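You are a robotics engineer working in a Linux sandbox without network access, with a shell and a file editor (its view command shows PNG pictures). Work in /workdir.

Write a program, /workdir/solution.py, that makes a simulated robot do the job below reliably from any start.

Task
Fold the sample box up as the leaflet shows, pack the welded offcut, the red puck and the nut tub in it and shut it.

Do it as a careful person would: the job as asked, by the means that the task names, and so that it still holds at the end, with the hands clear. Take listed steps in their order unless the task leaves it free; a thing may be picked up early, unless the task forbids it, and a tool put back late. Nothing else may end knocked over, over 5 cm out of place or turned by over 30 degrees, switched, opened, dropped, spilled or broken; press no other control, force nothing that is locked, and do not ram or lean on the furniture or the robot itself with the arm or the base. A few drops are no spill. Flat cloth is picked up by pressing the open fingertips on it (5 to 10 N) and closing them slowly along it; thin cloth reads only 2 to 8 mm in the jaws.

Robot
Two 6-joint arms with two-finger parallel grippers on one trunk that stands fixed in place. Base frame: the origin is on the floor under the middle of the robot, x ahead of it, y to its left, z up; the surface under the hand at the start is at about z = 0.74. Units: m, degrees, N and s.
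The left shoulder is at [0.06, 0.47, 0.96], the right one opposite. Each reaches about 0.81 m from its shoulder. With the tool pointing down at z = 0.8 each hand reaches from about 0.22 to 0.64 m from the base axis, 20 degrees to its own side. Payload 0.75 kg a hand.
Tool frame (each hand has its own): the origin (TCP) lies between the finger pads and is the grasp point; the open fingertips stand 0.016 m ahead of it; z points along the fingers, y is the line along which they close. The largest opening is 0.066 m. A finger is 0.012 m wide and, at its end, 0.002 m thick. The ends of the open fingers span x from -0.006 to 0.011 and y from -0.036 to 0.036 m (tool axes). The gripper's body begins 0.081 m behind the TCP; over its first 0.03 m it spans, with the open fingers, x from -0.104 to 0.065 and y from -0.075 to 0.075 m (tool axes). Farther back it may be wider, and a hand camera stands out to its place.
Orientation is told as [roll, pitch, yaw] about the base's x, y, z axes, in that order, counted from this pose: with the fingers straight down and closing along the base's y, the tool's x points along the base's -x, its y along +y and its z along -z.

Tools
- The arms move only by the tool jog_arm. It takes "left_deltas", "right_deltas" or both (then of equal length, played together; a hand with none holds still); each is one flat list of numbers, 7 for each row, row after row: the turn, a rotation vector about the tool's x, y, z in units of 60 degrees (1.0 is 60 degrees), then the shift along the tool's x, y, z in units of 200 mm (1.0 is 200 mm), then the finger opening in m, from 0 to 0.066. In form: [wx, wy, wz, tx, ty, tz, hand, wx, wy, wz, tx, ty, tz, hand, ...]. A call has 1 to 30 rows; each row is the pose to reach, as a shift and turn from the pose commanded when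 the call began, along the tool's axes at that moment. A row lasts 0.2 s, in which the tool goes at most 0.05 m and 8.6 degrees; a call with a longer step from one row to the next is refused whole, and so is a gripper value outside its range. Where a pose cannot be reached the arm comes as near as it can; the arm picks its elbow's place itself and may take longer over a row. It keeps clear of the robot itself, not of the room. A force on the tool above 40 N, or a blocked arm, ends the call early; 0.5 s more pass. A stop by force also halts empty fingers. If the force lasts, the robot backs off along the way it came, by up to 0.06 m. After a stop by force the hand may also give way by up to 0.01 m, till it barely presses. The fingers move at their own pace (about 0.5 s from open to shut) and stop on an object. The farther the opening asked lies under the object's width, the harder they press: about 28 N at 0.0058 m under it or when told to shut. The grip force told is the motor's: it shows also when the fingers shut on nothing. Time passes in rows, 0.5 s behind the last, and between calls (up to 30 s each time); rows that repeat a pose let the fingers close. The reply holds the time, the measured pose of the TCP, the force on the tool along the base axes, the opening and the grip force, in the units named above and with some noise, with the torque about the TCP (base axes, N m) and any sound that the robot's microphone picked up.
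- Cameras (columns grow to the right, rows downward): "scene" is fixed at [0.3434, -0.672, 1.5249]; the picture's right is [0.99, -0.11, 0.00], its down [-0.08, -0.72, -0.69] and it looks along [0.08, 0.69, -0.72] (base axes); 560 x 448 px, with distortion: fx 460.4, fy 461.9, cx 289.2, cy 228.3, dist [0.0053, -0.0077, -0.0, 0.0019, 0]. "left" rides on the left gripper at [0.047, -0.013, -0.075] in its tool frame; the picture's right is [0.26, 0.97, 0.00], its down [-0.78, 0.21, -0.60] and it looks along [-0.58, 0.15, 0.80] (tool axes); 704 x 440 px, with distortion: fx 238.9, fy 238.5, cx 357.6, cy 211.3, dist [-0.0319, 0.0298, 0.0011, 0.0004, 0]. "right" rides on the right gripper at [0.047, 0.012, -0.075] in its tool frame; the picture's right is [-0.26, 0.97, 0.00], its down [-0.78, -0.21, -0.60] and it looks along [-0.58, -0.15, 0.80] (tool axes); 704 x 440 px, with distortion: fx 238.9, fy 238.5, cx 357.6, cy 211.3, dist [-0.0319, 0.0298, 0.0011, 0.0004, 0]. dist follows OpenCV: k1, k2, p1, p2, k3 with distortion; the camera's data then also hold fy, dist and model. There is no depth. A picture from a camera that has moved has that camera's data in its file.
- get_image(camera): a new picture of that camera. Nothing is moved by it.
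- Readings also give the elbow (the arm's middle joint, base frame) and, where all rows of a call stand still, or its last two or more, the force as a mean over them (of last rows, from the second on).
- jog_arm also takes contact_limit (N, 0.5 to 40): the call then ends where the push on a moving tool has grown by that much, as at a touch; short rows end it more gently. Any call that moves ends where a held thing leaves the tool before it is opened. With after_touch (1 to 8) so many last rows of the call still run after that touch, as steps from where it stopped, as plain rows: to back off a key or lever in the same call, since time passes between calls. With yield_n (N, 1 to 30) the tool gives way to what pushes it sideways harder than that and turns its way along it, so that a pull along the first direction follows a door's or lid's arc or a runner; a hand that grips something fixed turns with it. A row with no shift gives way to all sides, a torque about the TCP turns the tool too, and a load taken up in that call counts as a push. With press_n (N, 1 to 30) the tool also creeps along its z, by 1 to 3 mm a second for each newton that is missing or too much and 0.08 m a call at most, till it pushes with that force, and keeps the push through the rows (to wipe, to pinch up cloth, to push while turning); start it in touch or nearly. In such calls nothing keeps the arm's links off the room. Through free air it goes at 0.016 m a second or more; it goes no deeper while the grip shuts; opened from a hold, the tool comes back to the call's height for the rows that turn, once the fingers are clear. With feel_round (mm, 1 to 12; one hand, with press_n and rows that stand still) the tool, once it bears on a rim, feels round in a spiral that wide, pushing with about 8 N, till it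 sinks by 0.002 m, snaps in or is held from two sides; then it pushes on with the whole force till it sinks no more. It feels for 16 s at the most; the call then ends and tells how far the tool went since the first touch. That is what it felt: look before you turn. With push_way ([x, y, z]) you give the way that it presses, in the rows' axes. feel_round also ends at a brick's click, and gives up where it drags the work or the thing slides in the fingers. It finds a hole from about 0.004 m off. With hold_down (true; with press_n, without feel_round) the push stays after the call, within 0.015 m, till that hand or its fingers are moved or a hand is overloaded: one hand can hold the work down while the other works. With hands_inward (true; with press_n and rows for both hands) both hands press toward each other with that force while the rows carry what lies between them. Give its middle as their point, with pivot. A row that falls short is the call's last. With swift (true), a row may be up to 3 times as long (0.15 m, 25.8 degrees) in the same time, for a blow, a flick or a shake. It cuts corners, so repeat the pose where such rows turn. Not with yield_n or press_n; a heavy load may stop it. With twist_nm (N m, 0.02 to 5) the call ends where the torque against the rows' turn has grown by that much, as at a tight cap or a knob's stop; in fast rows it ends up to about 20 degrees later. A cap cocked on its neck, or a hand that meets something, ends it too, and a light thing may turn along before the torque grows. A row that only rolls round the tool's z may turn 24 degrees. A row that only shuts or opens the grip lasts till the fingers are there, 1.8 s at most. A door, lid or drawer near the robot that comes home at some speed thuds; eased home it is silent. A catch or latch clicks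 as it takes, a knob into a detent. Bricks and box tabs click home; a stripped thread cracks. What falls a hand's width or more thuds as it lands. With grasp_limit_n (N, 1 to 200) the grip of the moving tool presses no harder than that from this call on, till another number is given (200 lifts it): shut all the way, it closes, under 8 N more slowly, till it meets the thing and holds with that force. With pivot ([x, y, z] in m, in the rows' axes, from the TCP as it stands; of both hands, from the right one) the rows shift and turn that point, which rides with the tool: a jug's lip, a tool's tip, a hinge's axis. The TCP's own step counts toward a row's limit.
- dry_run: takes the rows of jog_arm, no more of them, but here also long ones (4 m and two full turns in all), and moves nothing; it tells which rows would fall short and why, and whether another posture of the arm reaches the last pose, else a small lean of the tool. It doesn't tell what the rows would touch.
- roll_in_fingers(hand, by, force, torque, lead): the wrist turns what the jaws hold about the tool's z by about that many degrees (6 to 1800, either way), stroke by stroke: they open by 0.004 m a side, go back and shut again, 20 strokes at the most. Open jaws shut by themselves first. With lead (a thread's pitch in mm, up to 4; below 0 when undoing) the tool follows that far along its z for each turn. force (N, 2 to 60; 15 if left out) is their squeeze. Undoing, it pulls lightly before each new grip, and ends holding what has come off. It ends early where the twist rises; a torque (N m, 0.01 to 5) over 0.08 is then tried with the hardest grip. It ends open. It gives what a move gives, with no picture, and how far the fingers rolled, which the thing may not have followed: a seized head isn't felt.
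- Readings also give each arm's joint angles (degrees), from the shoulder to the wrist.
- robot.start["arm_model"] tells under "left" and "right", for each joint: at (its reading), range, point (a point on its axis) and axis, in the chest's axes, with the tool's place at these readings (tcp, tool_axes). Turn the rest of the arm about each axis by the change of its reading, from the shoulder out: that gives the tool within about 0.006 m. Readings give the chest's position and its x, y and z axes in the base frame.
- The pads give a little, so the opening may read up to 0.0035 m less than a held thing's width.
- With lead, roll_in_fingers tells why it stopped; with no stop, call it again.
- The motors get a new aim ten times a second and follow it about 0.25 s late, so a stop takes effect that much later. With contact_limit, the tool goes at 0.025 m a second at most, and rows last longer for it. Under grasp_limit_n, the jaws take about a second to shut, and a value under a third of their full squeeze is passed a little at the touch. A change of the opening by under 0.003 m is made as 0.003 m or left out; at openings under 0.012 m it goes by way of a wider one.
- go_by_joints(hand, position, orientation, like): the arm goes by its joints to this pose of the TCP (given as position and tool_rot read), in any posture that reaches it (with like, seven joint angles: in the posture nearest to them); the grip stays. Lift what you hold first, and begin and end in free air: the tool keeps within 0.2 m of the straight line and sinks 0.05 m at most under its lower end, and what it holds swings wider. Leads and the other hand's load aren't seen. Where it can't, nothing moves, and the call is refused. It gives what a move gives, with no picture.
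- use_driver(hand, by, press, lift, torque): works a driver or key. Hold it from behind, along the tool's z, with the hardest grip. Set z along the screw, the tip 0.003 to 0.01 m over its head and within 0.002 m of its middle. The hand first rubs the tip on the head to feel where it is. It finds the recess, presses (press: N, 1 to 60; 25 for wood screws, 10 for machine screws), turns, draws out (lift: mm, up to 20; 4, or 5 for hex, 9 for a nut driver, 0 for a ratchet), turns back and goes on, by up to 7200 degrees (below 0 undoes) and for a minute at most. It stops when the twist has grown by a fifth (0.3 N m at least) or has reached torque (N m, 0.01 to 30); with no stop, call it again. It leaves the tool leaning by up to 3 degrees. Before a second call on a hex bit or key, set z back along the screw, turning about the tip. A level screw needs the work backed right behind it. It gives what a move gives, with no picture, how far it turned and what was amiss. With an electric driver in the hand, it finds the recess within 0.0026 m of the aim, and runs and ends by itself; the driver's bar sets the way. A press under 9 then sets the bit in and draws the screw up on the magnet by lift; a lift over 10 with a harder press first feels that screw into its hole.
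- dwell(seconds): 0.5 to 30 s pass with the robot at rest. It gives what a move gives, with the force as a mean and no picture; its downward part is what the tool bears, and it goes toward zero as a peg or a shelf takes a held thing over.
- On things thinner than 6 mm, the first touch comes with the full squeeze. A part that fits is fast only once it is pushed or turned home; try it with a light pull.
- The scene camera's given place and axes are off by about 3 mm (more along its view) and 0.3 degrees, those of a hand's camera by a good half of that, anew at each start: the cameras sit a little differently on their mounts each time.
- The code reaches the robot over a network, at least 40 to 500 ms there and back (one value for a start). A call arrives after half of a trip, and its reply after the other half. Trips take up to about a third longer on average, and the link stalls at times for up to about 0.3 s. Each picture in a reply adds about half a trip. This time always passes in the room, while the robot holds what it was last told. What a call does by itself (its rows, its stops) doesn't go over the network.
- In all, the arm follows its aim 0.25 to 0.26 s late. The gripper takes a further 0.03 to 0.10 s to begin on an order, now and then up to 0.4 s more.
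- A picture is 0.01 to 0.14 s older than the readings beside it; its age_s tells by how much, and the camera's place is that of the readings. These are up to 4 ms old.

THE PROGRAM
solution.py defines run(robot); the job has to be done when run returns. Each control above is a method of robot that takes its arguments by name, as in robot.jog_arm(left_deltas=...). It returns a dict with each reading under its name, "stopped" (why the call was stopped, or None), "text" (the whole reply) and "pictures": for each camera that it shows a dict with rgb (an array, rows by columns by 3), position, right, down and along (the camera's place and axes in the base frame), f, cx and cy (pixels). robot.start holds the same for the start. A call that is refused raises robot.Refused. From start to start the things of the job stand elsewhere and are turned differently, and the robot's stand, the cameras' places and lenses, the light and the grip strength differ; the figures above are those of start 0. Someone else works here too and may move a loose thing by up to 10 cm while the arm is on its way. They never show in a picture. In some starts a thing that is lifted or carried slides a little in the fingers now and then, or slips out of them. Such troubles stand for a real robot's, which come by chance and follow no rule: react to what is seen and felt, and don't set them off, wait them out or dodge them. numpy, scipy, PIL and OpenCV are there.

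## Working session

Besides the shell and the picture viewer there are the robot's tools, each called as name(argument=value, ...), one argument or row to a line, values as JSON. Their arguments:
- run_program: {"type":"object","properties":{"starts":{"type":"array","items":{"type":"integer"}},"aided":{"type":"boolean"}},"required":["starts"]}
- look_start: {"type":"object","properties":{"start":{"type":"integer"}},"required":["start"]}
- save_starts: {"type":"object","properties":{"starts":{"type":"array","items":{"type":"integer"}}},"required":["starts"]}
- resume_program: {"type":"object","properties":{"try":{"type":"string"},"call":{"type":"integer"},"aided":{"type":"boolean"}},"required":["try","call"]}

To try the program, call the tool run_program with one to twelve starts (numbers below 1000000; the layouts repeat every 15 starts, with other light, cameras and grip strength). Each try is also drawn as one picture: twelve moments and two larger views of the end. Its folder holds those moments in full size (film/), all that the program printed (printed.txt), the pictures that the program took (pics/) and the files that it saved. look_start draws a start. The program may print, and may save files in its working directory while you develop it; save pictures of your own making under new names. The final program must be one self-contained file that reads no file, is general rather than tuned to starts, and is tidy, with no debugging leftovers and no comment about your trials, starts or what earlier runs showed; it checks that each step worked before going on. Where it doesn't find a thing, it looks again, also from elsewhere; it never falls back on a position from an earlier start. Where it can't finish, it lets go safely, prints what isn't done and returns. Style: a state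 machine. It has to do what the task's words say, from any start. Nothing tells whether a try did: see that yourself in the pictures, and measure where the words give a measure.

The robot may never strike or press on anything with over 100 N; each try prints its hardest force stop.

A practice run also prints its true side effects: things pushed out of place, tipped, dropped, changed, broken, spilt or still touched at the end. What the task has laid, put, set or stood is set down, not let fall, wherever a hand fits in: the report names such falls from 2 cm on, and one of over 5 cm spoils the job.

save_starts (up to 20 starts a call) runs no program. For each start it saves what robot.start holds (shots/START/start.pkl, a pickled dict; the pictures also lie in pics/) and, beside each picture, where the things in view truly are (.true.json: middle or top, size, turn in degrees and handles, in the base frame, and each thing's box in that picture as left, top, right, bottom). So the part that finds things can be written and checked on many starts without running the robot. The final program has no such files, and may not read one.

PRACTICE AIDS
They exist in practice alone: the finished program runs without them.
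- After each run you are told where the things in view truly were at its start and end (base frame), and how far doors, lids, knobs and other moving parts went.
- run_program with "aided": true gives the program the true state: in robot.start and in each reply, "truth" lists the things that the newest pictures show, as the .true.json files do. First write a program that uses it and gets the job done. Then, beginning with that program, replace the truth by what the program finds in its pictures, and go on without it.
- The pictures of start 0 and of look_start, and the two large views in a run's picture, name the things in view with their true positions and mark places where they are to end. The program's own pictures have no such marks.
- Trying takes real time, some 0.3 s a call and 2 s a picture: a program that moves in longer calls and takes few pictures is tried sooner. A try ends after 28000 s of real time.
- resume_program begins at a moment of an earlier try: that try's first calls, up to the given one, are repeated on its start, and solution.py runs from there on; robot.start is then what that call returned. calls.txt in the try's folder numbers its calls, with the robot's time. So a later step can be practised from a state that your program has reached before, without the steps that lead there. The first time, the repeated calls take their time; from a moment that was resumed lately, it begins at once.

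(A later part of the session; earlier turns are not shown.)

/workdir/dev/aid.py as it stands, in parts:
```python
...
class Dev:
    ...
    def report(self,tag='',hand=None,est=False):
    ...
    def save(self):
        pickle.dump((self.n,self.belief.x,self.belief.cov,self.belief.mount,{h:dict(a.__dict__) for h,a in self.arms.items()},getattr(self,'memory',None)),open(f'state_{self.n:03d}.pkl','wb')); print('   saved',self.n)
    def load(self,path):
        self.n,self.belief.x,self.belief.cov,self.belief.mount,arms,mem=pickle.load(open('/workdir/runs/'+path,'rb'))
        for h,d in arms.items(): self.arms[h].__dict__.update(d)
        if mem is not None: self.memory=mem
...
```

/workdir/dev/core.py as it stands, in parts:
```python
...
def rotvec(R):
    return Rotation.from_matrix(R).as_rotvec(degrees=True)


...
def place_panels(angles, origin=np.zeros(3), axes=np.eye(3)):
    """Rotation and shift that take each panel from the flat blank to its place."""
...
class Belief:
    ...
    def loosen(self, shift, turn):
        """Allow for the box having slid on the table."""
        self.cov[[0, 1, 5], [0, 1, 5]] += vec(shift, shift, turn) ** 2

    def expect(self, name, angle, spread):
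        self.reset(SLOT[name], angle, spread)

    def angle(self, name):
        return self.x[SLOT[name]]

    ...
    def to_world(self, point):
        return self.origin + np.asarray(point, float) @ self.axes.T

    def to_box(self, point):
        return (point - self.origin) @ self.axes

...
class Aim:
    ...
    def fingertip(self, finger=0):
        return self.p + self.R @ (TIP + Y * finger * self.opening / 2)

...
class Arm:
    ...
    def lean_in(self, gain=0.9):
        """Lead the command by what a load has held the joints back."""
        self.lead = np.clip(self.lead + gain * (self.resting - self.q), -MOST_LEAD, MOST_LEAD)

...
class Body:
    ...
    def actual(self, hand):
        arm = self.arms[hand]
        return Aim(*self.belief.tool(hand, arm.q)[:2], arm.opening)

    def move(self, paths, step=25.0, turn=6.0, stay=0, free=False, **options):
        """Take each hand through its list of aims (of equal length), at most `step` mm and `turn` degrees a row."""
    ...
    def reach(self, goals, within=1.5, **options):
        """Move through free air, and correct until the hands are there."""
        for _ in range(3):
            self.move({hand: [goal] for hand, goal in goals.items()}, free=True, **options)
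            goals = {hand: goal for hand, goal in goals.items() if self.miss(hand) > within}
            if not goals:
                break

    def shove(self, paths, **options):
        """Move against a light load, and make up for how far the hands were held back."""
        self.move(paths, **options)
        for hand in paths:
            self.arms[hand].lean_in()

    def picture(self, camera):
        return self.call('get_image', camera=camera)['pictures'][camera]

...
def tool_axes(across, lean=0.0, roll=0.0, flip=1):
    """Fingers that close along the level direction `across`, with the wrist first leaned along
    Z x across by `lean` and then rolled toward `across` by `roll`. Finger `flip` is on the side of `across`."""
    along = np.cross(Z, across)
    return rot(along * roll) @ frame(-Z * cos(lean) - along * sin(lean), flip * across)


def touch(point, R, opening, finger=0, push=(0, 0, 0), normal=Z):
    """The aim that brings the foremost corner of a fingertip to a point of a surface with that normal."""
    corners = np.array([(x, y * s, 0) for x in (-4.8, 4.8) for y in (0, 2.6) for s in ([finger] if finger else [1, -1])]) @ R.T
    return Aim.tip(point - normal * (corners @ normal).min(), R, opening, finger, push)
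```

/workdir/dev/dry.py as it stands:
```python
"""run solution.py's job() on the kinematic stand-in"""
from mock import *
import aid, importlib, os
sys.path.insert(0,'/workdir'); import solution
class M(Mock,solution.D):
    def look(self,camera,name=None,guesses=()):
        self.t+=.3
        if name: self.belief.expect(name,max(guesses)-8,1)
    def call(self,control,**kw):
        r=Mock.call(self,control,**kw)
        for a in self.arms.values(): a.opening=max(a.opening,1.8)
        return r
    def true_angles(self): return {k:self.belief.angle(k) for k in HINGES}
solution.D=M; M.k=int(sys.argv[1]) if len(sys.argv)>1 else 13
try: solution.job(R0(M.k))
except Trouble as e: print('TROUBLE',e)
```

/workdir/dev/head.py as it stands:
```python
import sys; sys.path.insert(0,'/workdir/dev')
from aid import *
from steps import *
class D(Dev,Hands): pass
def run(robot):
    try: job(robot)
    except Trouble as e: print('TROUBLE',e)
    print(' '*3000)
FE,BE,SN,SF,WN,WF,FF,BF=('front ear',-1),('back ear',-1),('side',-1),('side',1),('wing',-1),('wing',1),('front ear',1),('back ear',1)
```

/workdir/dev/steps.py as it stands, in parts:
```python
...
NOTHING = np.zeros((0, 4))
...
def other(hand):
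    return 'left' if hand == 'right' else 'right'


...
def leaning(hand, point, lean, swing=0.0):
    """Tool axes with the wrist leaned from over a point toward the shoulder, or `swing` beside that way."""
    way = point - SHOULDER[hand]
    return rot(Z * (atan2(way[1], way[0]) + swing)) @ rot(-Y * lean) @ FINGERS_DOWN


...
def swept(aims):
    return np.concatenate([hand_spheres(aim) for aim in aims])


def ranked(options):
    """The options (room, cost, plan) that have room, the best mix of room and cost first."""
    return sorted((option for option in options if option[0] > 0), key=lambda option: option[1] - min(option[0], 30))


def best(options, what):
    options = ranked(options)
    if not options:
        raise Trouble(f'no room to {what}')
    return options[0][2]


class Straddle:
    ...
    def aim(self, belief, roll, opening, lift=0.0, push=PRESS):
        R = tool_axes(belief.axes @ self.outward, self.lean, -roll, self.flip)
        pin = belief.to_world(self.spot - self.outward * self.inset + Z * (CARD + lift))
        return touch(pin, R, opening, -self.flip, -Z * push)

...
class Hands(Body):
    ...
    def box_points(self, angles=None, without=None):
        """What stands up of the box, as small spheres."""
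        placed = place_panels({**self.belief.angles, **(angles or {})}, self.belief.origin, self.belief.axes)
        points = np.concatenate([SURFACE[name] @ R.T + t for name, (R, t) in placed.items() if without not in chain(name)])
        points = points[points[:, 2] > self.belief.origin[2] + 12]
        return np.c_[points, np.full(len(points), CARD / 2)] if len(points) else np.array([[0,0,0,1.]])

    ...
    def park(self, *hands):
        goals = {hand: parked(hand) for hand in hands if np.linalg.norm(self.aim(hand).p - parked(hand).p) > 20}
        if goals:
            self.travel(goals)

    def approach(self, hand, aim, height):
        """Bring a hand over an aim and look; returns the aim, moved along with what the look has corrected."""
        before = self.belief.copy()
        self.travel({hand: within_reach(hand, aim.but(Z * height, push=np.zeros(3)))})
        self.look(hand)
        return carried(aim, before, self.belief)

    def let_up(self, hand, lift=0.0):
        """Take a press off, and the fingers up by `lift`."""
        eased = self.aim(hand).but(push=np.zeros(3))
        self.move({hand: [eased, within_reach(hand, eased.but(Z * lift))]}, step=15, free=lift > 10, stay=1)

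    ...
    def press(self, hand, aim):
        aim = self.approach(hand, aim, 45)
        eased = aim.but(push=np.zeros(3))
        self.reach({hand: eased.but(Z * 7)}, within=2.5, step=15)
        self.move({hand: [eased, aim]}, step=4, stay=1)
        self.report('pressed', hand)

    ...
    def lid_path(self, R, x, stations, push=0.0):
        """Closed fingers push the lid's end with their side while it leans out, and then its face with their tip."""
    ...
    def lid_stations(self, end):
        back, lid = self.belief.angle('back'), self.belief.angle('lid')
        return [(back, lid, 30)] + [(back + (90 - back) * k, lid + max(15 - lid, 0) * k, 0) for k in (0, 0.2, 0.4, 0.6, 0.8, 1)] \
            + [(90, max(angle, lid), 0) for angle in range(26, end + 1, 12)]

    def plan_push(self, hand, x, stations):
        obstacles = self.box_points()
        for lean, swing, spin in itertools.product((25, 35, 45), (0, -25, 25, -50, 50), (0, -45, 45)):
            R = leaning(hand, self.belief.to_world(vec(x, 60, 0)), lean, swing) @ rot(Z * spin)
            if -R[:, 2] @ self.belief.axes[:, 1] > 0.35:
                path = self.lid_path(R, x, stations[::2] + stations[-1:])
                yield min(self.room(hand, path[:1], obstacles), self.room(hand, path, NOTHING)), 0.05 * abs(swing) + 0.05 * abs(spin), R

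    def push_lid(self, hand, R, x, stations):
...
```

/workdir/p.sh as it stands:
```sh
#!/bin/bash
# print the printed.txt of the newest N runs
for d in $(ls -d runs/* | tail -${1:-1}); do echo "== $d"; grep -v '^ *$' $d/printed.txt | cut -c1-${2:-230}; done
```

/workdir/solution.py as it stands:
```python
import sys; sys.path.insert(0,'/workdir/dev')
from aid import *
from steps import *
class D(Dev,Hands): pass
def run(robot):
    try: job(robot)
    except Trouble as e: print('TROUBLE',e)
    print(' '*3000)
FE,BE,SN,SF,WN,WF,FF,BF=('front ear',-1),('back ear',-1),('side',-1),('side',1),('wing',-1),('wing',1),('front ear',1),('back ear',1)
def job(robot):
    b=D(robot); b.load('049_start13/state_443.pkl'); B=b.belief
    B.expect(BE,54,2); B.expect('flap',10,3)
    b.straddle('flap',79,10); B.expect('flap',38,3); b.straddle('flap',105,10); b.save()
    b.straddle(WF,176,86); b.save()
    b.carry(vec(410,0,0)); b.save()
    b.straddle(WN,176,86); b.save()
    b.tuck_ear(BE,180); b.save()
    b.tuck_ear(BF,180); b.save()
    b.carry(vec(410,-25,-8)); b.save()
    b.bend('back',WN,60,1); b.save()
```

```bash
cd /workdir; cat dev/head.py > solution.py; cat >> solution.py <<'E'
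def job(robot):
    b=D(robot); b.load('056_start13/state_553.pkl'); B=b.belief
    hand,o='left','right'
    def show(): print('      ',[b.true_angles().get(k) for k in ('back','lid','flap',WN,WF)], B.to_box(b.actual(o).fingertip()))
    def flap_aim(Q,x,back,lid,flap,force,r=21,gap=0):
        axes,shift=place_panels({'back':back,'lid':lid,'flap':flap},B.origin,B.axes)['flap']; n=-axes[:,2]
        return touch(axes@vec(x,204+r,-gap)+shift,Q,0,push=-n*force,normal=n)
    stations=b.lid_stations(62)
    opts=[]
    for room,cost,R in ranked(b.plan_push(hand,0,stations+[(90,90,0)]))[:5]:
        need=swept(b.lid_path(R,0,stations[-2:])); box=b.box_points({'back':90,'lid':50},'front')
        for x,lean,swing,spin in itertools.product((0,-25,25),(42,52),(0,-25,25,-50,50),(0,-45,45,-90,90)):
            pt=B.to_world(vec(x,-56,40)); Q=leaning(o,pt,lean,swing)@rot(Z*spin)
            if Q[:,2]@B.axes[:,1]>0.6:
                a=touch(pt,Q,0); r=min(b.room(o,[a],np.r_[need,box]),b.room(o,[flap_aim(Q,x,90,62,59,0)],need))
                opts.append((min(room,r),cost+0.05*abs(spin)+0.2*abs(x)-min(room,30)-min(r,30),(R,Q,x,room,r)))
    R,Q,x,r1,r2=best(opts,'x'); print(R[:,2]@B.axes*10,Q[:,2]@B.axes*10,Q[:,1]@B.axes*10,x,r1,r2)
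    b.park(hand); b.press(o,touch(B.to_world(vec(x,-56,40)),Q,0,push=-Z*17))
    b.push_lid(hand,R,0,b.lid_stations(62)); b.arms[hand].lean_in()
    b.shove({hand:b.lid_path(R,0,[(90,62,0)])}); b.report('62',HANDS); show(); b.memory=(R,Q,x); b.save()
    b.let_up(o)
    out=b.aim(o).but(-Q[:,2]*42)
    b.move({o:[out,flap_aim(Q,x,90,62,59,0,gap=14)]},free=True,step=15); b.report('out',HANDS); show()
    B.expect('back',89,2); B.expect('lid',62,4); B.loosen(3,1.5); b.look(o); b.report('seen',None,True)
    lid,flap=B.angle('lid'),B.angle('flap')
    b.reach({o:flap_aim(Q,x,90,lid,flap,0,gap=5)},step=8)
    b.move({o:[flap_aim(Q,x,90,lid+1,flap+5,3)]},step=4,stay=1); b.report('take',HANDS); show()
    def stop(force,gap=0): return touch(B.to_world(vec(0,61+gap,24)),R,0,push=-B.axes[:,1]*force,normal=B.axes[:,1])
    up=b.aim(hand).but(-R[:,2]*15)
    b.move({hand:[up,stop(0,25).but(Z*40),stop(0,10)]},free=True,step=15); b.report('behind',HANDS); show()
    b.reach({hand:stop(0,1)},step=8); b.report('stop',HANDS); show(); b.save()
    for st in [(88,68,72,4.5),(86,73,84,6.5),(85,77,90,8),(85,81,92,8)]:
        a=flap_aim(Q,x,*st)
        b.shove({o:[a],hand:[stop(a.push@B.axes[:,1])]},step=4,stay=1); b.report(f'{st}',HANDS); show()
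    b.picture('scene'); b.picture(hand); b.save()
E
cd dev; python3 dry.py
```

```text
[ 2.  -5.4 -8.2] [-1.8  6.5 -7.4] [-8.2  3.2  4.7] 0 29.45386915339921 47.4185409955966
       [np.float64(21.832168953611355), np.float64(-0.004747428528693173), np.float64(59.24850173741514), np.float64(91.85684054682628), np.float64(91.04908187932271)] [  0.  -56.   43.5]
  t 32 n 570
       [np.float64(21.832168953611355), np.float64(-0.004747428528693173), np.float64(59.24850173741514), np.float64(91.85684054682628), np.float64(91.04908187932271)] [ -0.  -62.8  92.4]
       [np.float64(89.0), np.float64(62.0), np.float64(59.24850173741514), np.float64(91.85684054682628), np.float64(91.04908187932271)] [ -0.  -55.3  76.6]
       [np.float64(89.0), np.float64(62.0), np.float64(59.24850173741514), np.float64(91.85684054682628), np.float64(91.04908187932271)] [ -0.  -55.3  76.6]
       [np.float64(89.0), np.float64(62.0), np.float64(59.24850173741514), np.float64(91.85684054682628), np.float64(91.04908187932271)] [ -0.  -55.3  76.6]
  t 43 n 576
       [np.float64(89.0), np.float64(62.0), np.float64(59.24850173741514), np.float64(91.85684054682628), np.float64(91.04908187932271)] [ -0.  -54.4  68.6]
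       [np.float64(89.0), np.float64(62.0), np.float64(59.24850173741514), np.float64(91.85684054682628), np.float64(91.04908187932271)] [ -0. -52.  60.]
       [np.float64(89.0), np.float64(62.0), np.float64(59.24850173741514), np.float64(91.85684054682628), np.float64(91.04908187932271)] [ -0.  -51.1  53.1]
       [np.float64(89.0), np.float64(62.0), np.float64(59.24850173741514), np.float64(91.85684054682628), np.float64(91.04908187932271)] [ -0.  -51.7  45. ]
  t 48 n 580
```

resume_program(
  try="056_start13",
  call=553,
  aided=true,
)

```text
start 13: the program ran to its end; ended at 1022 s after 34 calls; force stops 0; side effects: none; picture: runs/057_start13/film.png
truly, at the start (base frame, m): sample box middle [0.418, -0.005, 0.741], turned -11.0 degrees; welded offcut middle [0.452, -0.307, 0.751], turned 140.0 degrees; sample box inside top [0.418, -0.003, 0.743], turned -11.0 degrees; red puck middle [0.405, -0.23, 0.75], turned -86.0 degrees; nut tub middle [0.454, 0.294, 0.753], turned -41.0 degrees; sample box left back ear middle [0.333, 0.091, 0.741], turned to 0.0 degrees (shut 90.0, open 0.0); sample box left lid wing middle [0.357, 0.163, 0.741], turned to 0.0 degrees (shut 90.0, open 0.0); sample box left side middle [0.317, 0.015, 0.741], turned to 0.0 degrees (shut 90.0, open 0.0); sample box back wall middle [0.433, 0.071, 0.741], turned to -0.0 degrees (shut 90.0, open 0.0); sample box inner wall middle [0.394, -0.124, 0.741], turned to 0.0 degrees (shut 90.0, open 0.0); sample box lid middle [0.447, 0.142, 0.741], turned to -0.0 degrees (shut 90.0, open 0.0); sample box wall top middle [0.398, -0.103, 0.741], turned to -0.0 degrees (shut 90.0, open 0.0); sample box front wall middle [0.402, -0.081, 0.741], turned to -0.0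 degrees (shut 90.0, open 0.0); sample box lid flap middle [0.461, 0.209, 0.741], turned to 0.0 degrees (shut 90.0, open 0.0); sample box left front ear middle [0.302, -0.062, 0.741], turned to 0.0 degrees (shut 90.0, open 0.0); sample box right front ear middle [0.503, -0.102, 0.741], turned to -0.0 degrees (shut 90.0, open 0.0)
truly, at the end (base frame, m): sample box middle [0.397, -0.067, 0.741], turned -2.0 degrees; welded offcut middle [0.452, -0.307, 0.751], turned 140.0 degrees; sample box inside top [0.397, -0.066, 0.743], turned -2.0 degrees; nut tub middle [0.454, 0.294, 0.753], turned -41.0 degrees; sample box back wall middle [0.398, 0.004, 0.756], turned to 51.1 degrees (shut 90.0, open 0.0); sample box wall top middle [0.395, -0.123, 0.779], turned to 80.8 degrees (shut 90.0, open 0.0); sample box lid middle [0.399, 0.019, 0.824], turned to 34.3 degrees (shut 90.0, open 0.0); sample box inner wall middle [0.395, -0.119, 0.761], turned to 97.9 degrees (shut 90.0, open 0.0); sample box front wall middle [0.395, -0.127, 0.76], turned to 89.2 degrees (shut 90.0, open 0.0); sample box right back ear middle [0.461, -0.014, 0.76], turned to 93.3 degrees (shut 90.0, open 0.0); sample box right side middle [0.481, -0.069, 0.76], turned to 88.1 degrees (shut 90.0, open 0.0); sample box left back ear middle [0.335, -0.011, 0.76], turned to 93.3 degrees (shut 90.0, open 0.0); sample box right lid wing middle [0.478, 0.004, 0.828], turned to 91.3 degrees (shut 90.0, open 0.0); sample box left side middle [0.312, -0.065, 0.76], turned to 88.4 degrees (shut 90.0, open 0.0); sample box left lid wing middle [0.319, 0.008, 0.828], turned to 89.8 degrees (shut 90.0, open 0.0); sample box lid flap middle [0.399, 0.012, 0.886], turned to 59.3 degrees (shut 90.0, open 0.0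)
truly, parts that move: sample box left back ear turns from 90 (shut) to 0 (open) degrees: 0 at the start, 0 to 172 on the way, 93.3 at the end; sample box left lid wing turns from 90 (shut) to 0 (open) degrees: 0 at the start, 0 to 172 on the way, 89.8 at the end; sample box left side turns from 90 (shut) to 0 (open) degrees: 0 at the start, 0 to 89.2 on the way, 88.4 at the end; sample box back wall turns from 90 (shut) to 0 (open) degrees: -0 at the start, -0.1 to 90.9 on the way, 51.1 at the end; sample box inner wall turns from 90 (shut) to 0 (open) degrees: 0 at the start, 0 to 97.9 on the way, 97.9 at the end; sample box lid turns from 90 (shut) to 0 (open) degrees: -0 at the start, -0.8 to 65.1 on the way, 34.3 at the end; sample box wall top turns from 90 (shut) to 0 (open) degrees: -0 at the start, -0 to 80.9 on the way, 80.8 at the end; sample box front wall turns from 90 (shut) to 0 (open) degrees: -0 at the start, -0 to 89.9 on the way, 89.2 at the end
```

```bash
cd /workdir; ./p.sh
```

```text
== runs/057_start13
[ 2.  -5.4 -8.2] [-1.8  6.5 -7.4] [-8.2  3.2  4.7] 0 29.45386915339921 47.4185409955966
[558] pressed: front=89 top=81 inner=98 back=21 S+=88 BE+=93 W+=91 S-=88 FE-=89 BE-=93 W-=90 box[409 -23 742  -6] |r e[2 1 0] o0.0 F[-2 -2 14]
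[562] lid: flap=63 |l e[3 3 1] o0.0 F[-10   7   5] |r e[2 1 0] o0.0 F[-1  0 14]
[563] lid: back=35 lid=4 flap=60 |l e[5 2 2] o0.0 F[ 0  0 -8] |r e[2 1 0] o0.0 F[-1 -1 14]
[564] lid: back=47 lid=8 |l e[4 4 2] o0.0 F[ 2  0 -8] |r e[2 1 0] o0.0 F[ 0 -2 15]
[565] lid: back=61 lid=11 |l e[4 3 2] o0.0 F[-10   7   2] |r e[2 1 0] o0.0 F[-1 -1 14]
[566] lid: back=76 |l e[2 2 1] o0.0 F[-10   8   0] |r e[2 1 0] o0.0 F[-1 -2 15]
[567] lid: back=91 |l e[3 3 1] o0.0 F[-11  10   1] |r e[2 1 0] o0.0 F[-1 -2 13]
[568] lid: lid=21 |l e[4 3 2] o0.0 F[-11  11   2] |r e[2 1 0] o0.0 F[-1 -3 15]
[569] lid: lid=34 |l e[4 3 1] o0.0 F[-10  12   3] |r e[2 1 0] o0.0 F[-1 -2 14]
[570] lid: lid=46 |l e[4 3 2] o0.0 F[-7  9  3] |r e[2 1 0] o0.0 F[-1 -4 15]
[571] lid: lid=58 flap=54 |l e[4 5 2] o0.0 F[-14  16   6] |r e[ 3  0 -1] o0.0 F[ 0 -2 14]
[572] 62: |l e[5 4 1] o0.0 F[-13  17   7] |r e[ 3 -1 -2] o0.0 F[-1 -2 13]
       [90.9, 58.8, 51.9, 89.8, 91.3] [  2.9 -57.5  41.5]
   saved 572
[574] out: flap=46 box[406 -29 742  -6] |l e[ 1 -3  1] o0.0 F[-8 10  5] |r e[1 1 2] o0.0 F[-1  0 -9]
       [90.8, 59.0, 45.8, 89.8, 91.3] [  1.3 -61.5  94.5]
[575] seen: flap=46(59)
[579] take: lid=61 flap=66 |l e[-1 -5  1] o0.0 F[-7  7  3] |r e[0 1 0] o0.0 F[-9 -9  4]
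       [90.2, 60.8, 66.3, 89.8, 91.3] [  0.2 -53.2  80.5]
[580] behind: |l e[ 1 -1  1] o0.0 F[-8  7  6] |r e[0 2 1] o0.0 F[-7 -9  4]
       [89.4, 61.8, 66.0, 89.8, 91.3] [  0.1 -52.3  80.7]
[581] stop: |l e[ 0  0 -1] o0.0 F[-10   7   4] |r e[0 2 1] o0.0 F[-6 -7  4]
       [89.1, 62.0, 66.0, 89.8, 91.3] [  0.2 -52.1  80.8]
   saved 581
[582] (88, 68, 72, 4.5): lid=65 flap=86 |l e[ 0 -1  0] o0.0 F[ 3  2 -1] |r e[0 4 3] o0.0 F[ 3 -2  6]
       [89.0, 65.1, 85.9, 89.8, 91.3] [  0.1 -50.8  71.2]
[583] (86, 73, 84, 6.5): back=53 lid=34 flap=59 box[397 -67 742  -1] |l e[-19 -20   1] o0.0 F[ 2 -1 -4] |r e[-12   9   1] o0.0 F[-4 -4  5]
       [53.0, 34.3, 59.3, 89.8, 91.3] [-11.8 -43.3  60.6]
[584] (85, 77, 90, 8): |l e[-5 -8  2] o0.0 F[ 5 -5 -8] |r e[-6  4  2] o0.0 F[-7 -7  4]
       [51.1, 34.3, 59.3, 89.8, 91.3] [ -6.5 -47.3  54.8]
[585] (85, 81, 92, 8): |l e[-5 -7  1] o0.0 F[ 6 -5 -7] |r e[-2  3  1] o0.0 F[-6 -5  6]
       [51.1, 34.3, 59.3, 89.8, 91.3] [ -2.3 -48.3  46.4]
   saved 587
```

```bash
cd /workdir
cat dev/head.py > solution.py; cat >> solution.py <<'E'
EDGES=np.array([(x,y,-1) for x in (-0.359,0.213) for y in (-0.395,0.395)])
def job(robot):
    b=D(robot); b.load('056_start13/state_553.pkl'); B=b.belief
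    hand,o='left','right'
    def show(): print('      ',[b.true_angles().get(k) for k in ('back','lid','flap',WN,WF)], B.to_box(b.actual(o).fingertip()), B.to_box(b.actual(hand).fingertip()))
    def on_lid(R,lid,d,force,back=90):
        axes,shift=place_panels({'back':back,'lid':lid},B.origin,B.axes)['lid']
        return touch(axes@vec(0,96+d,0)+shift,R,0,push=axes[:,2]*force,normal=-axes[:,2])
    def guide(G,y,z,force=0):
        a=touch(B.to_world(vec(0,y,z)),G,0,normal=-B.axes[:,1],push=B.axes[:,1]*force)
        return a.but(Z*(touch(B.to_world(vec(0,y,z)),G,0).p-a.p)[2])
    stations=b.lid_stations(27)
    opts=[]
    for room,cost,R in ranked(b.plan_push(hand,0,stations+[(90,90,0)]))[:5]:
        need=swept([on_lid(R,56,55,0)]); box=b.box_points({'back':90,'lid':50},'front')
        for lean,swing,spin in itertools.product((45,52,58),(0,-25,25,-50,50),(0,-45,45,-90,90)):
            pt=B.to_world(vec(0,-56,40)); Q=leaning(o,pt,lean,swing)@rot(Z*spin)
            if Q[:,2]@B.axes[:,1]>0.7:
                r=b.room(o,[touch(pt,Q,0)],np.r_[need,box])
                opts.append((min(room,r),cost+0.05*abs(spin)-min(room,30)-min(r,30),(R,Q,room,r)))
    R,Q,r1,r2=best(opts,'x'); print(R[:,2]@B.axes*10,Q[:,2]@B.axes*10,Q[:,1]@B.axes*10,r1,r2)
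    opts=[]
    for lean,swing,spin in itertools.product(range(18,44,3),(0,-25,25,-50,50),(0,-45,45,-90,90)):
        G=leaning(o,pt,lean,swing)@rot(Z*spin); e=EDGES@G.T@B.axes; over=(e[:,1]/e[:,2]).max()
        if -0.2<over<-0.02: opts.append((b.room(o,[guide(G,-46,43)],swept([on_lid(R,68,55,0),on_lid(R,80,55,0)])),0.1*np.linalg.norm(rotvec(Q.T@G)),(G,over)))
    G,over=best(opts,'g'); print(G[:,2]@B.axes*10,G[:,1]@B.axes*10,over,ranked(opts)[0][0])
    b.park(hand); b.press(o,touch(B.to_world(vec(0,-56,40)),Q,0,push=-Z*17))
    b.push_lid(hand,R,0,stations)
    for lid,d,f in ((36,80,2),(46,66,3),(56,55,4)):
        b.move({hand:[on_lid(R,lid,d,f)]},step=8); b.report(f'{lid}',HANDS)
    show(); b.memory=(R,Q,G); b.save()
    b.let_up(o)
    b.move({o:[b.aim(o).but(B.axes@vec(0,-15,3)),b.aim(o).but(B.axes@vec(0,-35,10)),guide(G,-85,52)]},free=True,step=15); b.report('out',HANDS); show()
    b.shove({hand:[on_lid(R,67,55,4.5)]},step=5,stay=1); b.report('67',HANDS); show()
    B.expect('back',89,2); B.expect('lid',66,5); B.loosen(3,1.5); b.look(o); b.report('seen',None,True)
    b.reach({o:guide(G,-72,52)},step=8); b.save()
    for y,z,f,lid,fa in ((-60,47,2,68,5),(-52,44,4,69,5),(-46,43,5,70,5),(-46,43,5,74,6),(-46,43,5,79,7)):
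        b.shove({o:[guide(G,y,z,f)],hand:[on_lid(R,lid,55,fa)]},step=4,stay=1); b.report(f'{y,lid}',HANDS); show()
    b.picture('scene'); b.picture(o); b.save()
E
cd dev; python3 dry.py | cut -c1-100
```

```text
[ 2.  -5.4 -8.2] [-2.1  7.6 -6.2] [-9.6 -2.6 -0. ] 29.45386915339921 35.1059467362561
[ 0.8  4.9 -8.7] [-8.  -4.8 -3.5] -0.03759994992039127 33.17159525322596
       [np.float64(21.832168953611355), np.float64(-0.004747428528693173), np.float64(59.24850173741
  t 32 n 569
       [np.float64(21.832168953611355), np.float64(-0.004747428528693173), np.float64(59.24850173741
       [np.float64(21.832168953611355), np.float64(-0.004747428528693173), np.float64(59.24850173741
  t 40 n 573
       [np.float64(89.0), np.float64(66.0), np.float64(59.24850173741514), np.float64(91.85684054682
       [np.float64(89.0), np.float64(66.0), np.float64(59.24850173741514), np.float64(91.85684054682
       [np.float64(89.0), np.float64(66.0), np.float64(59.24850173741514), np.float64(91.85684054682
       [np.float64(89.0), np.float64(66.0), np.float64(59.24850173741514), np.float64(91.85684054682
       [np.float64(89.0), np.float64(66.0), np.float64(59.24850173741514), np.float64(91.85684054682
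  t 47 n 578
```

resume_program(
  try="056_start13",
  call=553,
  aided=true,
)

```text
start 13: the program ran to its end; ended at 1020 s after 30 calls; force stops 0; side effects: labbox lid is still touched; picture: runs/058_start13/film.png
truly, at the start (base frame, m): sample box middle [0.418, -0.005, 0.741], turned -11.0 degrees; welded offcut middle [0.452, -0.307, 0.751], turned 140.0 degrees; sample box inside top [0.418, -0.003, 0.743], turned -11.0 degrees; red puck middle [0.405, -0.23, 0.75], turned -86.0 degrees; nut tub middle [0.454, 0.294, 0.753], turned -41.0 degrees; sample box left back ear middle [0.333, 0.091, 0.741], turned to 0.0 degrees (shut 90.0, open 0.0); sample box left lid wing middle [0.357, 0.163, 0.741], turned to 0.0 degrees (shut 90.0, open 0.0); sample box left side middle [0.317, 0.015, 0.741], turned to 0.0 degrees (shut 90.0, open 0.0); sample box back wall middle [0.433, 0.071, 0.741], turned to -0.0 degrees (shut 90.0, open 0.0); sample box inner wall middle [0.394, -0.124, 0.741], turned to 0.0 degrees (shut 90.0, open 0.0); sample box lid middle [0.447, 0.142, 0.741], turned to -0.0 degrees (shut 90.0, open 0.0); sample box wall top middle [0.398, -0.103, 0.741], turned to -0.0 degrees (shut 90.0, open 0.0); sample box front wall middle [0.402, -0.081, 0.741], turned to -0.0 degrees (shut 90.0, open 0.0); sample box lid flap middle [0.461, 0.209, 0.741], turned to 0.0 degrees (shut 90.0, open 0.0); sample box left front ear middle [0.302, -0.062, 0.741], turned to 0.0 degrees (shut 90.0, open 0.0); sample box right front ear middle [0.503, -0.102, 0.741], turned to -0.0 degrees (shut 90.0, open 0.0)
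truly, at the end (base frame, m): sample box middle [0.424, -0.013, 0.741], turned -10.0 degrees; welded offcut middle [0.452, -0.307, 0.751], turned 140.0 degrees; nut tub middle [0.454, 0.294, 0.753], turned -41.0 degrees; sample box lid middle [0.425, -0.006, 0.793], turned to 75.9 degrees (shut 90.0, open 0.0); sample box lid flap middle [0.415, -0.06, 0.793], turned to 90.4 degrees (shut 90.0, open 0.0); sample box wall top middle [0.414, -0.069, 0.779], turned to 80.8 degrees (shut 90.0, open 0.0); sample box front wall middle [0.413, -0.072, 0.76], turned to 89.2 degrees (shut 90.0, open 0.0); sample box inner wall middle [0.415, -0.065, 0.761], turned to 97.9 degrees (shut 90.0, open 0.0); sample box left front ear middle [0.353, -0.058, 0.76], turned to 89.4 degrees (shut 90.0, open 0.0); sample box left lid wing middle [0.346, 0.002, 0.781], turned to 89.8 degrees (shut 90.0, open 0.0); sample box left side middle [0.341, 0.002, 0.76], turned to 88.4 degrees (shut 90.0, open 0.0); sample box right lid wing middle [0.502, -0.025, 0.781], turned to 91.3 degrees (shut 90.0, open 0.0); sample box right side middle [0.507, -0.028, 0.76], turned to 88.1 degrees (shut 90.0, open 0.0); box leaflet middle [0.778, 0.092, 0.873], turned -89.0 degrees
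truly, parts that move: sample box left back ear turns from 90 (shut) to 0 (open) degrees: 0 at the start, 0 to 93.4 on the way, 93.3 at the end; sample box left lid wing turns from 90 (shut) to 0 (open) degrees: 0 at the start, 0 to 89.8 on the way, 89.8 at the end; sample box left side turns from 90 (shut) to 0 (open) degrees: 0 at the start, 0 to 88.4 on the way, 88.4 at the end; sample box back wall turns from 90 (shut) to 0 (open) degrees: -0 at the start, -0 to 90.9 on the way, 88.6 at the end; sample box inner wall turns from 90 (shut) to 0 (open) degrees: 0 at the start, 0 to 97.9 on the way, 97.9 at the end; sample box lid turns from 90 (shut) to 0 (open) degrees: -0 at the start, -0 to 76.7 on the way, 75.9 at the end; sample box wall top turns from 90 (shut) to 0 (open) degrees: -0 at the start, -0 to 80.8 on the way, 80.8 at the end; sample box front wall turns from 90 (shut) to 0 (open) degrees: -0 at the start, -0 to 90.6 on the way, 89.2 at the end
```

```bash
cd /workdir; ./p.sh
```

```text
== runs/058_start13
[ 2.  -5.4 -8.2] [-2.1  7.6 -6.2] [-9.6 -2.6 -0. ] 29.45386915339921 35.1059467362561
[ 0.8  4.9 -8.7] [-8.  -4.8 -3.5] -0.03759994992039127 33.17159525322596
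[558] pressed: front=89 top=81 inner=98 back=21 S+=88 BE+=93 W+=91 S-=88 FE-=89 BE-=93 W-=90 box[409 -23 742  -6] |r e[ 5 -1 -1] o0.0 F[ 0 -1 16]
[562] lid: flap=63 |l e[3 2 1] o0.0 F[-10   5   5] |r e[ 5 -2 -1] o0.0 F[ 0 -2 15]
[563] lid: back=34 lid=4 |l e[4 2 1] o0.0 F[ 1  0 -8] |r e[ 6 -2 -1] o0.0 F[ 0 -1 15]
[564] lid: back=46 lid=7 flap=59 |l e[3 3 1] o0.0 F[ 2  1 -9] |r e[ 6 -4 -4] o0.0 F[ 0 -2 14]
[565] lid: back=60 lid=10 |l e[4 3 1] o0.0 F[-11   7   1] |r e[ 6 -4 -4] o0.0 F[ 0 -2 15]
[566] lid: back=74 |l e[4 3 1] o0.0 F[-11   9   1] |r e[ 6 -5 -4] o0.0 F[-1 -1 13]
[567] lid: back=91 |l e[4 3 1] o0.0 F[-11   9   0] |r e[ 7 -5 -4] o0.0 F[ 0 -2 14]
[568] lid: lid=20 |l e[6 4 2] o0.0 F[-11  10   2] |r e[ 7 -5 -4] o0.0 F[ 0 -3 14]
[569] 36: lid=34 |l e[ 2 -1  4] o0.0 F[-8  9  4] |r e[ 6 -5 -6] o0.0 F[ 1 -1 11]
[570] 46: lid=45 |l e[-3 -4  3] o0.0 F[ 2 -1  7] |r e[ 6 -5 -6] o0.0 F[ 2 -2 11]
[571] 56: lid=56 |l e[-5 -7  3] o0.0 F[ 1 -1  7] |r e[ 6 -5 -6] o0.0 F[ 1 -2 12]
       [90.8, 56.0, 59.2, 89.8, 91.3] [  6.4 -61.7  37.3] [-5.5  7.9 73.8]
   saved 571
[573] out: |l e[-6 -6  1] o0.0 F[ 0 -1  6] |r e[-1 -1  0] o0.0 F[ 9  8 -8]
       [90.8, 57.6, 59.2, 89.8, 91.3] [ -1.5 -90.6  54.3] [-6.1  8.2 72. ]
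[574] 67: lid=68 |l e[-6 -6  0] o0.0 F[-8  7  6] |r e[-1 -1  0] o0.0 F[ 9  8 -7]
       [90.8, 68.3, 59.2, 89.8, 91.3] [ -0.7 -90.6  55. ] [-6.1  3.8 62.7]
[575] seen:
   saved 576
[577] (-60, 68): flap=72 |l e[-5 -5  1] o0.0 F[-9  8  6] |r e[2 0 0] o0.0 F[ -9 -12   3]
       [90.1, 68.8, 72.4, 89.8, 91.3] [  2.3 -64.5  50.1] [-5.   4.1 62.7]
[578] (-52, 69): flap=85 |l e[-4 -4  1] o0.0 F[-5  4  9] |r e[ 2 -2 -1] o0.0 F[ -5 -13   2]
       [89.4, 69.6, 84.9, 89.8, 91.3] [  2.6 -58.9  45.8] [-4.5  4.5 62.5]
[579] (-46, 70): back=88 lid=76 flap=89 box[425 -10 741 -10] |l e[10  8 -2] o0.0 F[-4  3  5] |r e[-10  10   3] o0.0 F[-7 -9  2]
       [87.7, 76.3, 88.7, 89.8, 91.3] [-10.2 -40.6  48.5] [ 9.7 16.7 58.5]
[580] (-46, 74): |l e[8 7 2] o0.0 F[-2  4  5] |r e[-4  7  3] o0.0 F[-2 -4  3]
       [87.5, 76.7, 88.3, 89.8, 91.3] [ -4.5 -44.   49.1] [ 8.5 13.7 58.6]
[581] (-46, 79): |l e[8 7 5] o0.0 F[-4  9 12] |r e[1 2 3] o0.0 F[-3 -4  5]
       [88.6, 76.0, 90.3, 89.8, 91.3] [  0.6 -48.4  48.5] [ 8.1 12.4 57.9]
   saved 583
```

```bash
cd /workdir; cat dev/head.py > solution.py; cat >> solution.py <<'E'
def job(robot):
    b=D(robot); b.load('058_start13/state_583.pkl'); B=b.belief
    hand,o='left','right'; R,Q,G=b.memory
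    def show(): print('      ',[b.true_angles().get(k) for k in ('back','lid','flap',WN,WF)], B.to_box(b.actual(o).fingertip()), B.to_box(b.actual(hand).fingertip()))
    def on_lid(R,lid,d,force,back=90):
        axes,shift=place_panels({'back':back,'lid':lid},B.origin,B.axes)['lid']
        return touch(axes@vec(0,96+d,0)+shift,R,0,push=axes[:,2]*force,normal=-axes[:,2])
    def guide(G,y,z,force=0):
        a=touch(B.to_world(vec(0,y,z)),G,0,normal=-B.axes[:,1],push=B.axes[:,1]*force)
        return a.but(Z*(touch(B.to_world(vec(0,y,z)),G,0).p-a.p)[2])
    B.x[[0,1,5]]=424,-13,-10
    for a in b.arms.values(): a.lead*=0
    b.move({o:[guide(G,-54,43,3)],hand:[on_lid(R,77,55,15,88)]},step=4,stay=1); b.report('pin',HANDS); show()
    for y,f in ((-48,6),(-44,8)):
        b.move({o:[guide(G,y,43,f)]},step=4,stay=1); b.report(f'{y}',HANDS); show()
    b.move({hand:[on_lid(R,84,55,15,88)]},step=4,stay=1); b.report('84',HANDS); show()
    b.move({o:[guide(G,-60,45),guide(G,-90,60)]},free=True); b.report('out',HANDS); show()
    b.move({hand:[on_lid(R,92,58,17,88)]},step=4,stay=2); b.report('home',HANDS); show(); b.save()
    b.let_up(hand,15); b.report('up',hand); show(); b.let_up(hand,70); b.report('up',hand); show()
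    b.call('dwell',seconds=10); show()
    b.picture('scene'); b.picture(o); b.save()
E
cd dev; python3 dry.py | cut -c1-100 | grep -v float
```

```text
  t 9 n 589
  t 13 n 592
```

resume_program(
  try="058_start13",
  call=583,
  aided=true,
)

```text
start 13: the program ran to its end; ended at 1028 s after 6 calls; force stops 1, the hardest at 40 N; side effects: labbox lid is still touched; picture: runs/059_start13/film.png
truly, at the start (base frame, m): sample box middle [0.418, -0.005, 0.741], turned -11.0 degrees; welded offcut middle [0.452, -0.307, 0.751], turned 140.0 degrees; sample box inside top [0.418, -0.003, 0.743], turned -11.0 degrees; red puck middle [0.405, -0.23, 0.75], turned -86.0 degrees; nut tub middle [0.454, 0.294, 0.753], turned -41.0 degrees; sample box left back ear middle [0.333, 0.091, 0.741], turned to 0.0 degrees (shut 90.0, open 0.0); sample box left lid wing middle [0.357, 0.163, 0.741], turned to 0.0 degrees (shut 90.0, open 0.0); sample box left side middle [0.317, 0.015, 0.741], turned to 0.0 degrees (shut 90.0, open 0.0); sample box back wall middle [0.433, 0.071, 0.741], turned to -0.0 degrees (shut 90.0, open 0.0); sample box inner wall middle [0.394, -0.124, 0.741], turned to 0.0 degrees (shut 90.0, open 0.0); sample box lid middle [0.447, 0.142, 0.741], turned to -0.0 degrees (shut 90.0, open 0.0); sample box wall top middle [0.398, -0.103, 0.741], turned to -0.0 degrees (shut 90.0, open 0.0); sample box front wall middle [0.402, -0.081, 0.741], turned to -0.0 degrees (shut 90.0, open 0.0); sample box lid flap middle [0.461, 0.209, 0.741], turned to 0.0 degrees (shut 90.0, open 0.0); sample box left front ear middle [0.302, -0.062, 0.741], turned to 0.0 degrees (shut 90.0, open 0.0); sample box right front ear middle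 [0.503, -0.102, 0.741], turned to -0.0 degrees (shut 90.0, open 0.0)
truly, at the end (base frame, m): sample box middle [0.424, -0.017, 0.741], turned -10.0 degrees; welded offcut middle [0.452, -0.307, 0.751], turned 140.0 degrees; sample box inside top [0.425, -0.015, 0.743], turned -10.0 degrees; red puck middle [0.405, -0.23, 0.75], turned -86.0 degrees; nut tub middle [0.454, 0.294, 0.753], turned -41.0 degrees; sample box lid middle [0.426, -0.007, 0.793], turned to 79.1 degrees (shut 90.0, open 0.0); sample box lid flap middle [0.415, -0.068, 0.797], turned to 61.0 degrees (shut 90.0, open 0.0); sample box wall top middle [0.414, -0.072, 0.779], turned to 80.9 degrees (shut 90.0, open 0.0); sample box front wall middle [0.414, -0.075, 0.76], turned to 89.2 degrees (shut 90.0, open 0.0); sample box inner wall middle [0.415, -0.068, 0.761], turned to 97.9 degrees (shut 90.0, open 0.0); sample box back wall middle [0.435, 0.043, 0.76], turned to 85.2 degrees (shut 90.0, open 0.0); sample box left lid wing middle [0.347, 0.001, 0.781], turned to 89.8 degrees (shut 90.0, open 0.0); sample box left back ear middle [0.372, 0.049, 0.76], turned to 91.7 degrees (shut 90.0, open 0.0); sample box left front ear middle [0.354, -0.061, 0.76], turned to 89.4 degrees (shut 90.0, open 0.0); sample box right lid wing middle [0.503, -0.027, 0.781], turned to 90.7 degrees (shut 90.0, open 0.0); sample box left side middle [0.341, -0.002, 0.76], turned to 88.4 degrees (shut 90.0, open 0.0)
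truly, parts that move: sample box left back ear turns from 90 (shut) to 0 (open) degrees: 0 at the start, 0 to 93.4 on the way, 91.7 at the end; sample box left lid wing turns from 90 (shut) to 0 (open) degrees: 0 at the start, 0 to 89.8 on the way, 89.8 at the end; sample box left side turns from 90 (shut) to 0 (open) degrees: 0 at the start, 0 to 88.4 on the way, 88.4 at the end; sample box back wall turns from 90 (shut) to 0 (open) degrees: -0 at the start, -0 to 90.9 on the way, 85.2 at the end; sample box inner wall turns from 90 (shut) to 0 (open) degrees: 0 at the start, 0 to 97.9 on the way, 97.9 at the end; sample box lid turns from 90 (shut) to 0 (open) degrees: -0 at the start, -0 to 81.9 on the way, 79.1 at the end; sample box wall top turns from 90 (shut) to 0 (open) degrees: -0 at the start, -0 to 80.9 on the way, 80.9 at the end; sample box front wall turns from 90 (shut) to 0 (open) degrees: -0 at the start, -0 to 90.7 on the way, 89.2 at the end
```

```bash
cd /workdir; ./p.sh
```

```text
== runs/059_start13
[584] pin: front=89 top=81 inner=98 back=86 lid=78 flap=87 BE+=93 W+=91 S-=88 FE-=89 BE-=93 W-=90 box[424 -13 741 -10] |l e[-6 -5  2] o0.0 F[ 0  4 12] |r e[-3  4  2] o0.0 F[ -7 -14   4]
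       [86.3, 78.5, 87.4, 89.8, 91.3] [ -3.4 -54.3  47.2] [-6.1  3.5 57.7]
[585] -48: |l e[-5 -3  1] o0.0 F[ 0  6 15] |r e[3 1 4] o0.0 F[ -8 -22   6]
       [84.3, 80.7, 86.7, 89.8, 91.3] [  3.2 -52.   50. ] [-5.6  4.8 57.2]
[586] -44: back=83 lid=82 BE+=89 BE-=89 |l e[-6 -2  1] o0.0 F[-2  8 16] |r e[ 8 -2  5] o0.0 F[ -9 -26   8]
       [83.2, 81.9, 86.7, 89.8, 91.2] [  7.9 -50.5  51.1] [-5.7  5.6 57. ]
[587] 84: |l e[-5 -1  7] o0.0 F[-11  12  24] |r e[ 8 -2  6] o0.0 F[ -8 -26   8]
       [83.2, 81.9, 87.0, 89.8, 90.9] [  8.1 -50.3  51.2] [-5.6  5.6 57. ]
[588] out: |l e[-5 -2  7] o0.0 F[-10  10  21] |r e[1 2 0] o0.0 F[ 7 11 -7]
       [84.7, 80.3, 86.5, 89.8, 90.7] [  1.  -93.1  62.6] [-5.4  4.5 57.1]
   !! 589 stopped in row 5 (left hand): the force on the tool passed its limit at 40 N (the readings are from after the stop); the commanded pose is now the mea
TROUBLE stopped in row 5 (left hand): the force on the tool passed its limit at 40 N (the readings are from after the stop); the commanded pose is now the measured one
```

```bash
cd /workdir
cat dev/head.py > solution.py; cat >> solution.py <<'E'
def job(robot):
    b=D(robot); b.load('056_start13/state_553.pkl'); B=b.belief
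    hand,o='left','right'
    def show(): print('      ',[round(float(b.true_angles().get(k)),1) for k in ('back','lid','flap',WN,WF)], *[B.to_box(b.actual(o).fingertip(f)) for f in (1,-1)], B.to_box(b.actual(hand).fingertip()))
    def on_lid(R,x,lid,d,force,back=90):
        axes,shift=place_panels({'back':back,'lid':lid},B.origin,B.axes)['lid']
        return touch(axes@vec(x,96+d,0)+shift,R,0,push=axes[:,2]*force,normal=-axes[:,2])
    def anchor(s,flip,turn,lean,fy=0,w=50):
        R=tool_axes(B.axes@vec(-s*cos(turn),-sin(turn),0),s*lean,-5,flip)
        pt=B.to_world(vec(s*74.5,-55.5,40)); a=Aim.tip(pt,R,w,-flip,-Z*16+B.axes[:,1]*fy)
        return a.but(Z*(touch(pt,R,w,-flip).p-a.p)[2])
    stations=b.lid_stations(27)
    opts=[]
    passing=np.concatenate([b.box_points({'back':90,'lid':l},'front') for l in (25,35,45,55)]); passing=passing[passing[:,2]>TABLE+75]
    for s,flip in itertools.product((1,-1),(1,-1)):
        lean=15 if anchor(s,flip,0,15).R[:,0]@B.axes[:,1]>0 else 22
        first,last=anchor(s,flip,30,30),[anchor(s,flip,30,lean),anchor(s,flip,-8,lean)]
        r1,r2=b.room(o,[first],passing),b.room(o,last,NOTHING)
        print(s,flip,lean,r1,r2)
        for room,cost,R in ranked(b.plan_push(hand,-20*s,stations+[(90,90,0)])):
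            r=b.room(hand,[on_lid(R,-20*s,l,65,0) for l in (66,84)],swept(last+[first]))
            opts.append((min(room,r,r1,r2),cost-sum(min(v,30) for v in (room,r,r1,r2)),(R,s,flip,lean,room,r,r1,r2)))
    R,s,flip,lean,*rr=best(opts,'x'); print(R[:,2]@B.axes*10,s,flip,lean,rr); x=-20*s
    b.park(hand)
    a=b.approach(o,anchor(s,flip,30,30),45); eased=anchor(s,flip,30,30).but(push=np.zeros(3))
    b.reach({o:eased.but(Z*6)},within=1,step=15); b.look(o); eased=anchor(s,flip,30,30).but(push=np.zeros(3))
    b.reach({o:eased.but(Z*4)},within=1,step=15)
    b.move({o:[eased,anchor(s,flip,30,30)]},step=4,stay=1); b.report('anchor',o,True); show()
    b.push_lid(hand,R,x,stations)
    for lid,d,f in ((38,82,2),(52,72,3),(68,65,3.5)):
        b.move({hand:[on_lid(R,x,lid,d,f)]},step=8); b.report(f'{lid}',HANDS)
    show(); b.memory=(R,s,flip,lean); b.save()
    for turn,fy in ((30,0),(15,1),(3,3),(-9,4)):
        b.move({o:[anchor(s,flip,turn,lean,fy)]},step=4,turn=4,stay=1); b.report(f'turn {turn}',HANDS); show()
    b.picture('scene'); b.picture(o)
    for lid,f in ((75,5),(81,7)):
        b.move({hand:[on_lid(R,x,lid,65,f,88)]},step=4,stay=1); b.report(f'{lid}',HANDS); show()
    b.save()
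    b.move({o:[anchor(s,flip,15,lean+10)]}); b.let_up(o); b.move({o:[b.aim(o).but(B.axes@vec(0,-30,25))]},free=True); b.report('out',HANDS); show()
    b.move({hand:[on_lid(R,x,92,75,12,88)]},step=4,stay=2); b.report('home',HANDS); show(); b.save()
    b.let_up(hand,15); b.report('up',hand); show(); b.let_up(hand,70); b.report('up',hand); show()
    b.call('dwell',seconds=10); show()
    b.picture('scene'); b.picture(o); b.save()
E
cd dev; python3 dry.py | cut -c1-200
```

```text
1 1 22 25.516104149680203 25.520581071394986
1 -1 15 25.26446878757436 17.90207973997076
-1 1 15 -7.965643381062932 -52.279238237261836
-1 -1 22 6.405361056285763 31.199942513685613
[ 1.9 -5.4 -8.2] 1 1 22 [np.float64(33.7782815587061), np.float64(23.084936424853794), np.float64(25.516104149680203), np.float64(25.520581071394986)]
       [21.8, -0.0, 59.2, 91.9, 91.0] [ 31.4 -80.4  47. ] [ 74.5 -55.5  42.6] [-120.3  342.4  223.8]
       [21.8, -0.0, 59.2, 91.9, 91.0] [ 31.4 -80.4  47. ] [ 74.5 -55.5  42.6] [-20.   -0.1  65.6]
  t 33 n 570
       [21.8, -0.0, 59.2, 91.9, 91.0] [ 31.4 -80.4  46.4] [ 74.5 -55.5  42. ] [-20.   -0.1  65.6]
       [21.8, -0.0, 59.2, 91.9, 91.0] [ 26.4 -68.4  46.4] [ 74.5 -55.5  42. ] [-20.   -0.1  65.6]
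       [21.8, -0.0, 59.2, 91.9, 91.0] [ 24.8 -58.1  46.4] [ 74.5 -55.5  42. ] [-20.   -0.1  65.6]
       [21.8, -0.0, 59.2, 91.9, 91.0] [ 25.3 -47.7  46.4] [ 74.5 -55.5  42. ] [-20.   -0.1  65.6]
       [21.8, -0.0, 59.2, 91.9, 91.0] [ 25.3 -47.7  46.4] [ 74.5 -55.5  42. ] [-20.   -0.9  60.6]
       [21.8, -0.0, 59.2, 91.9, 91.0] [ 25.3 -47.7  46.4] [ 74.5 -55.5  42. ] [-20.   -2.8  54.5]
  t 42 n 576
       [21.8, -0.0, 59.2, 91.9, 91.0] [ 26.4 -98.4  72.1] [ 74.5 -85.5  67.8] [-20.   -2.8  54.5]
       [21.8, -0.0, 59.2, 91.9, 91.0] [ 26.4 -98.4  72.1] [ 74.5 -85.5  67.8] [-20.  -14.7  42.7]
  t 48 n 580
       [21.8, -0.0, 59.2, 91.9, 91.0] [ 26.4 -98.4  72.1] [ 74.5 -85.5  67.8] [-20.  -14.7  57.7]
       [21.8, -0.0, 59.2, 91.9, 91.0] [ 26.4 -98.4  72.1] [ 74.5 -85.5  67.8] [-20.  -14.8 127.7]
       [21.8, -0.0, 59.2, 91.9, 91.0] [ 26.4 -98.4  72.1] [ 74.5 -85.5  67.8] [-20.  -14.8 127.7]
  t 52 n 583
```

```bash
cd /workdir; sed -i 's/s\*lean,-5,flip/s*lean,-4,flip/' solution.py
```

```text
(no output)
```

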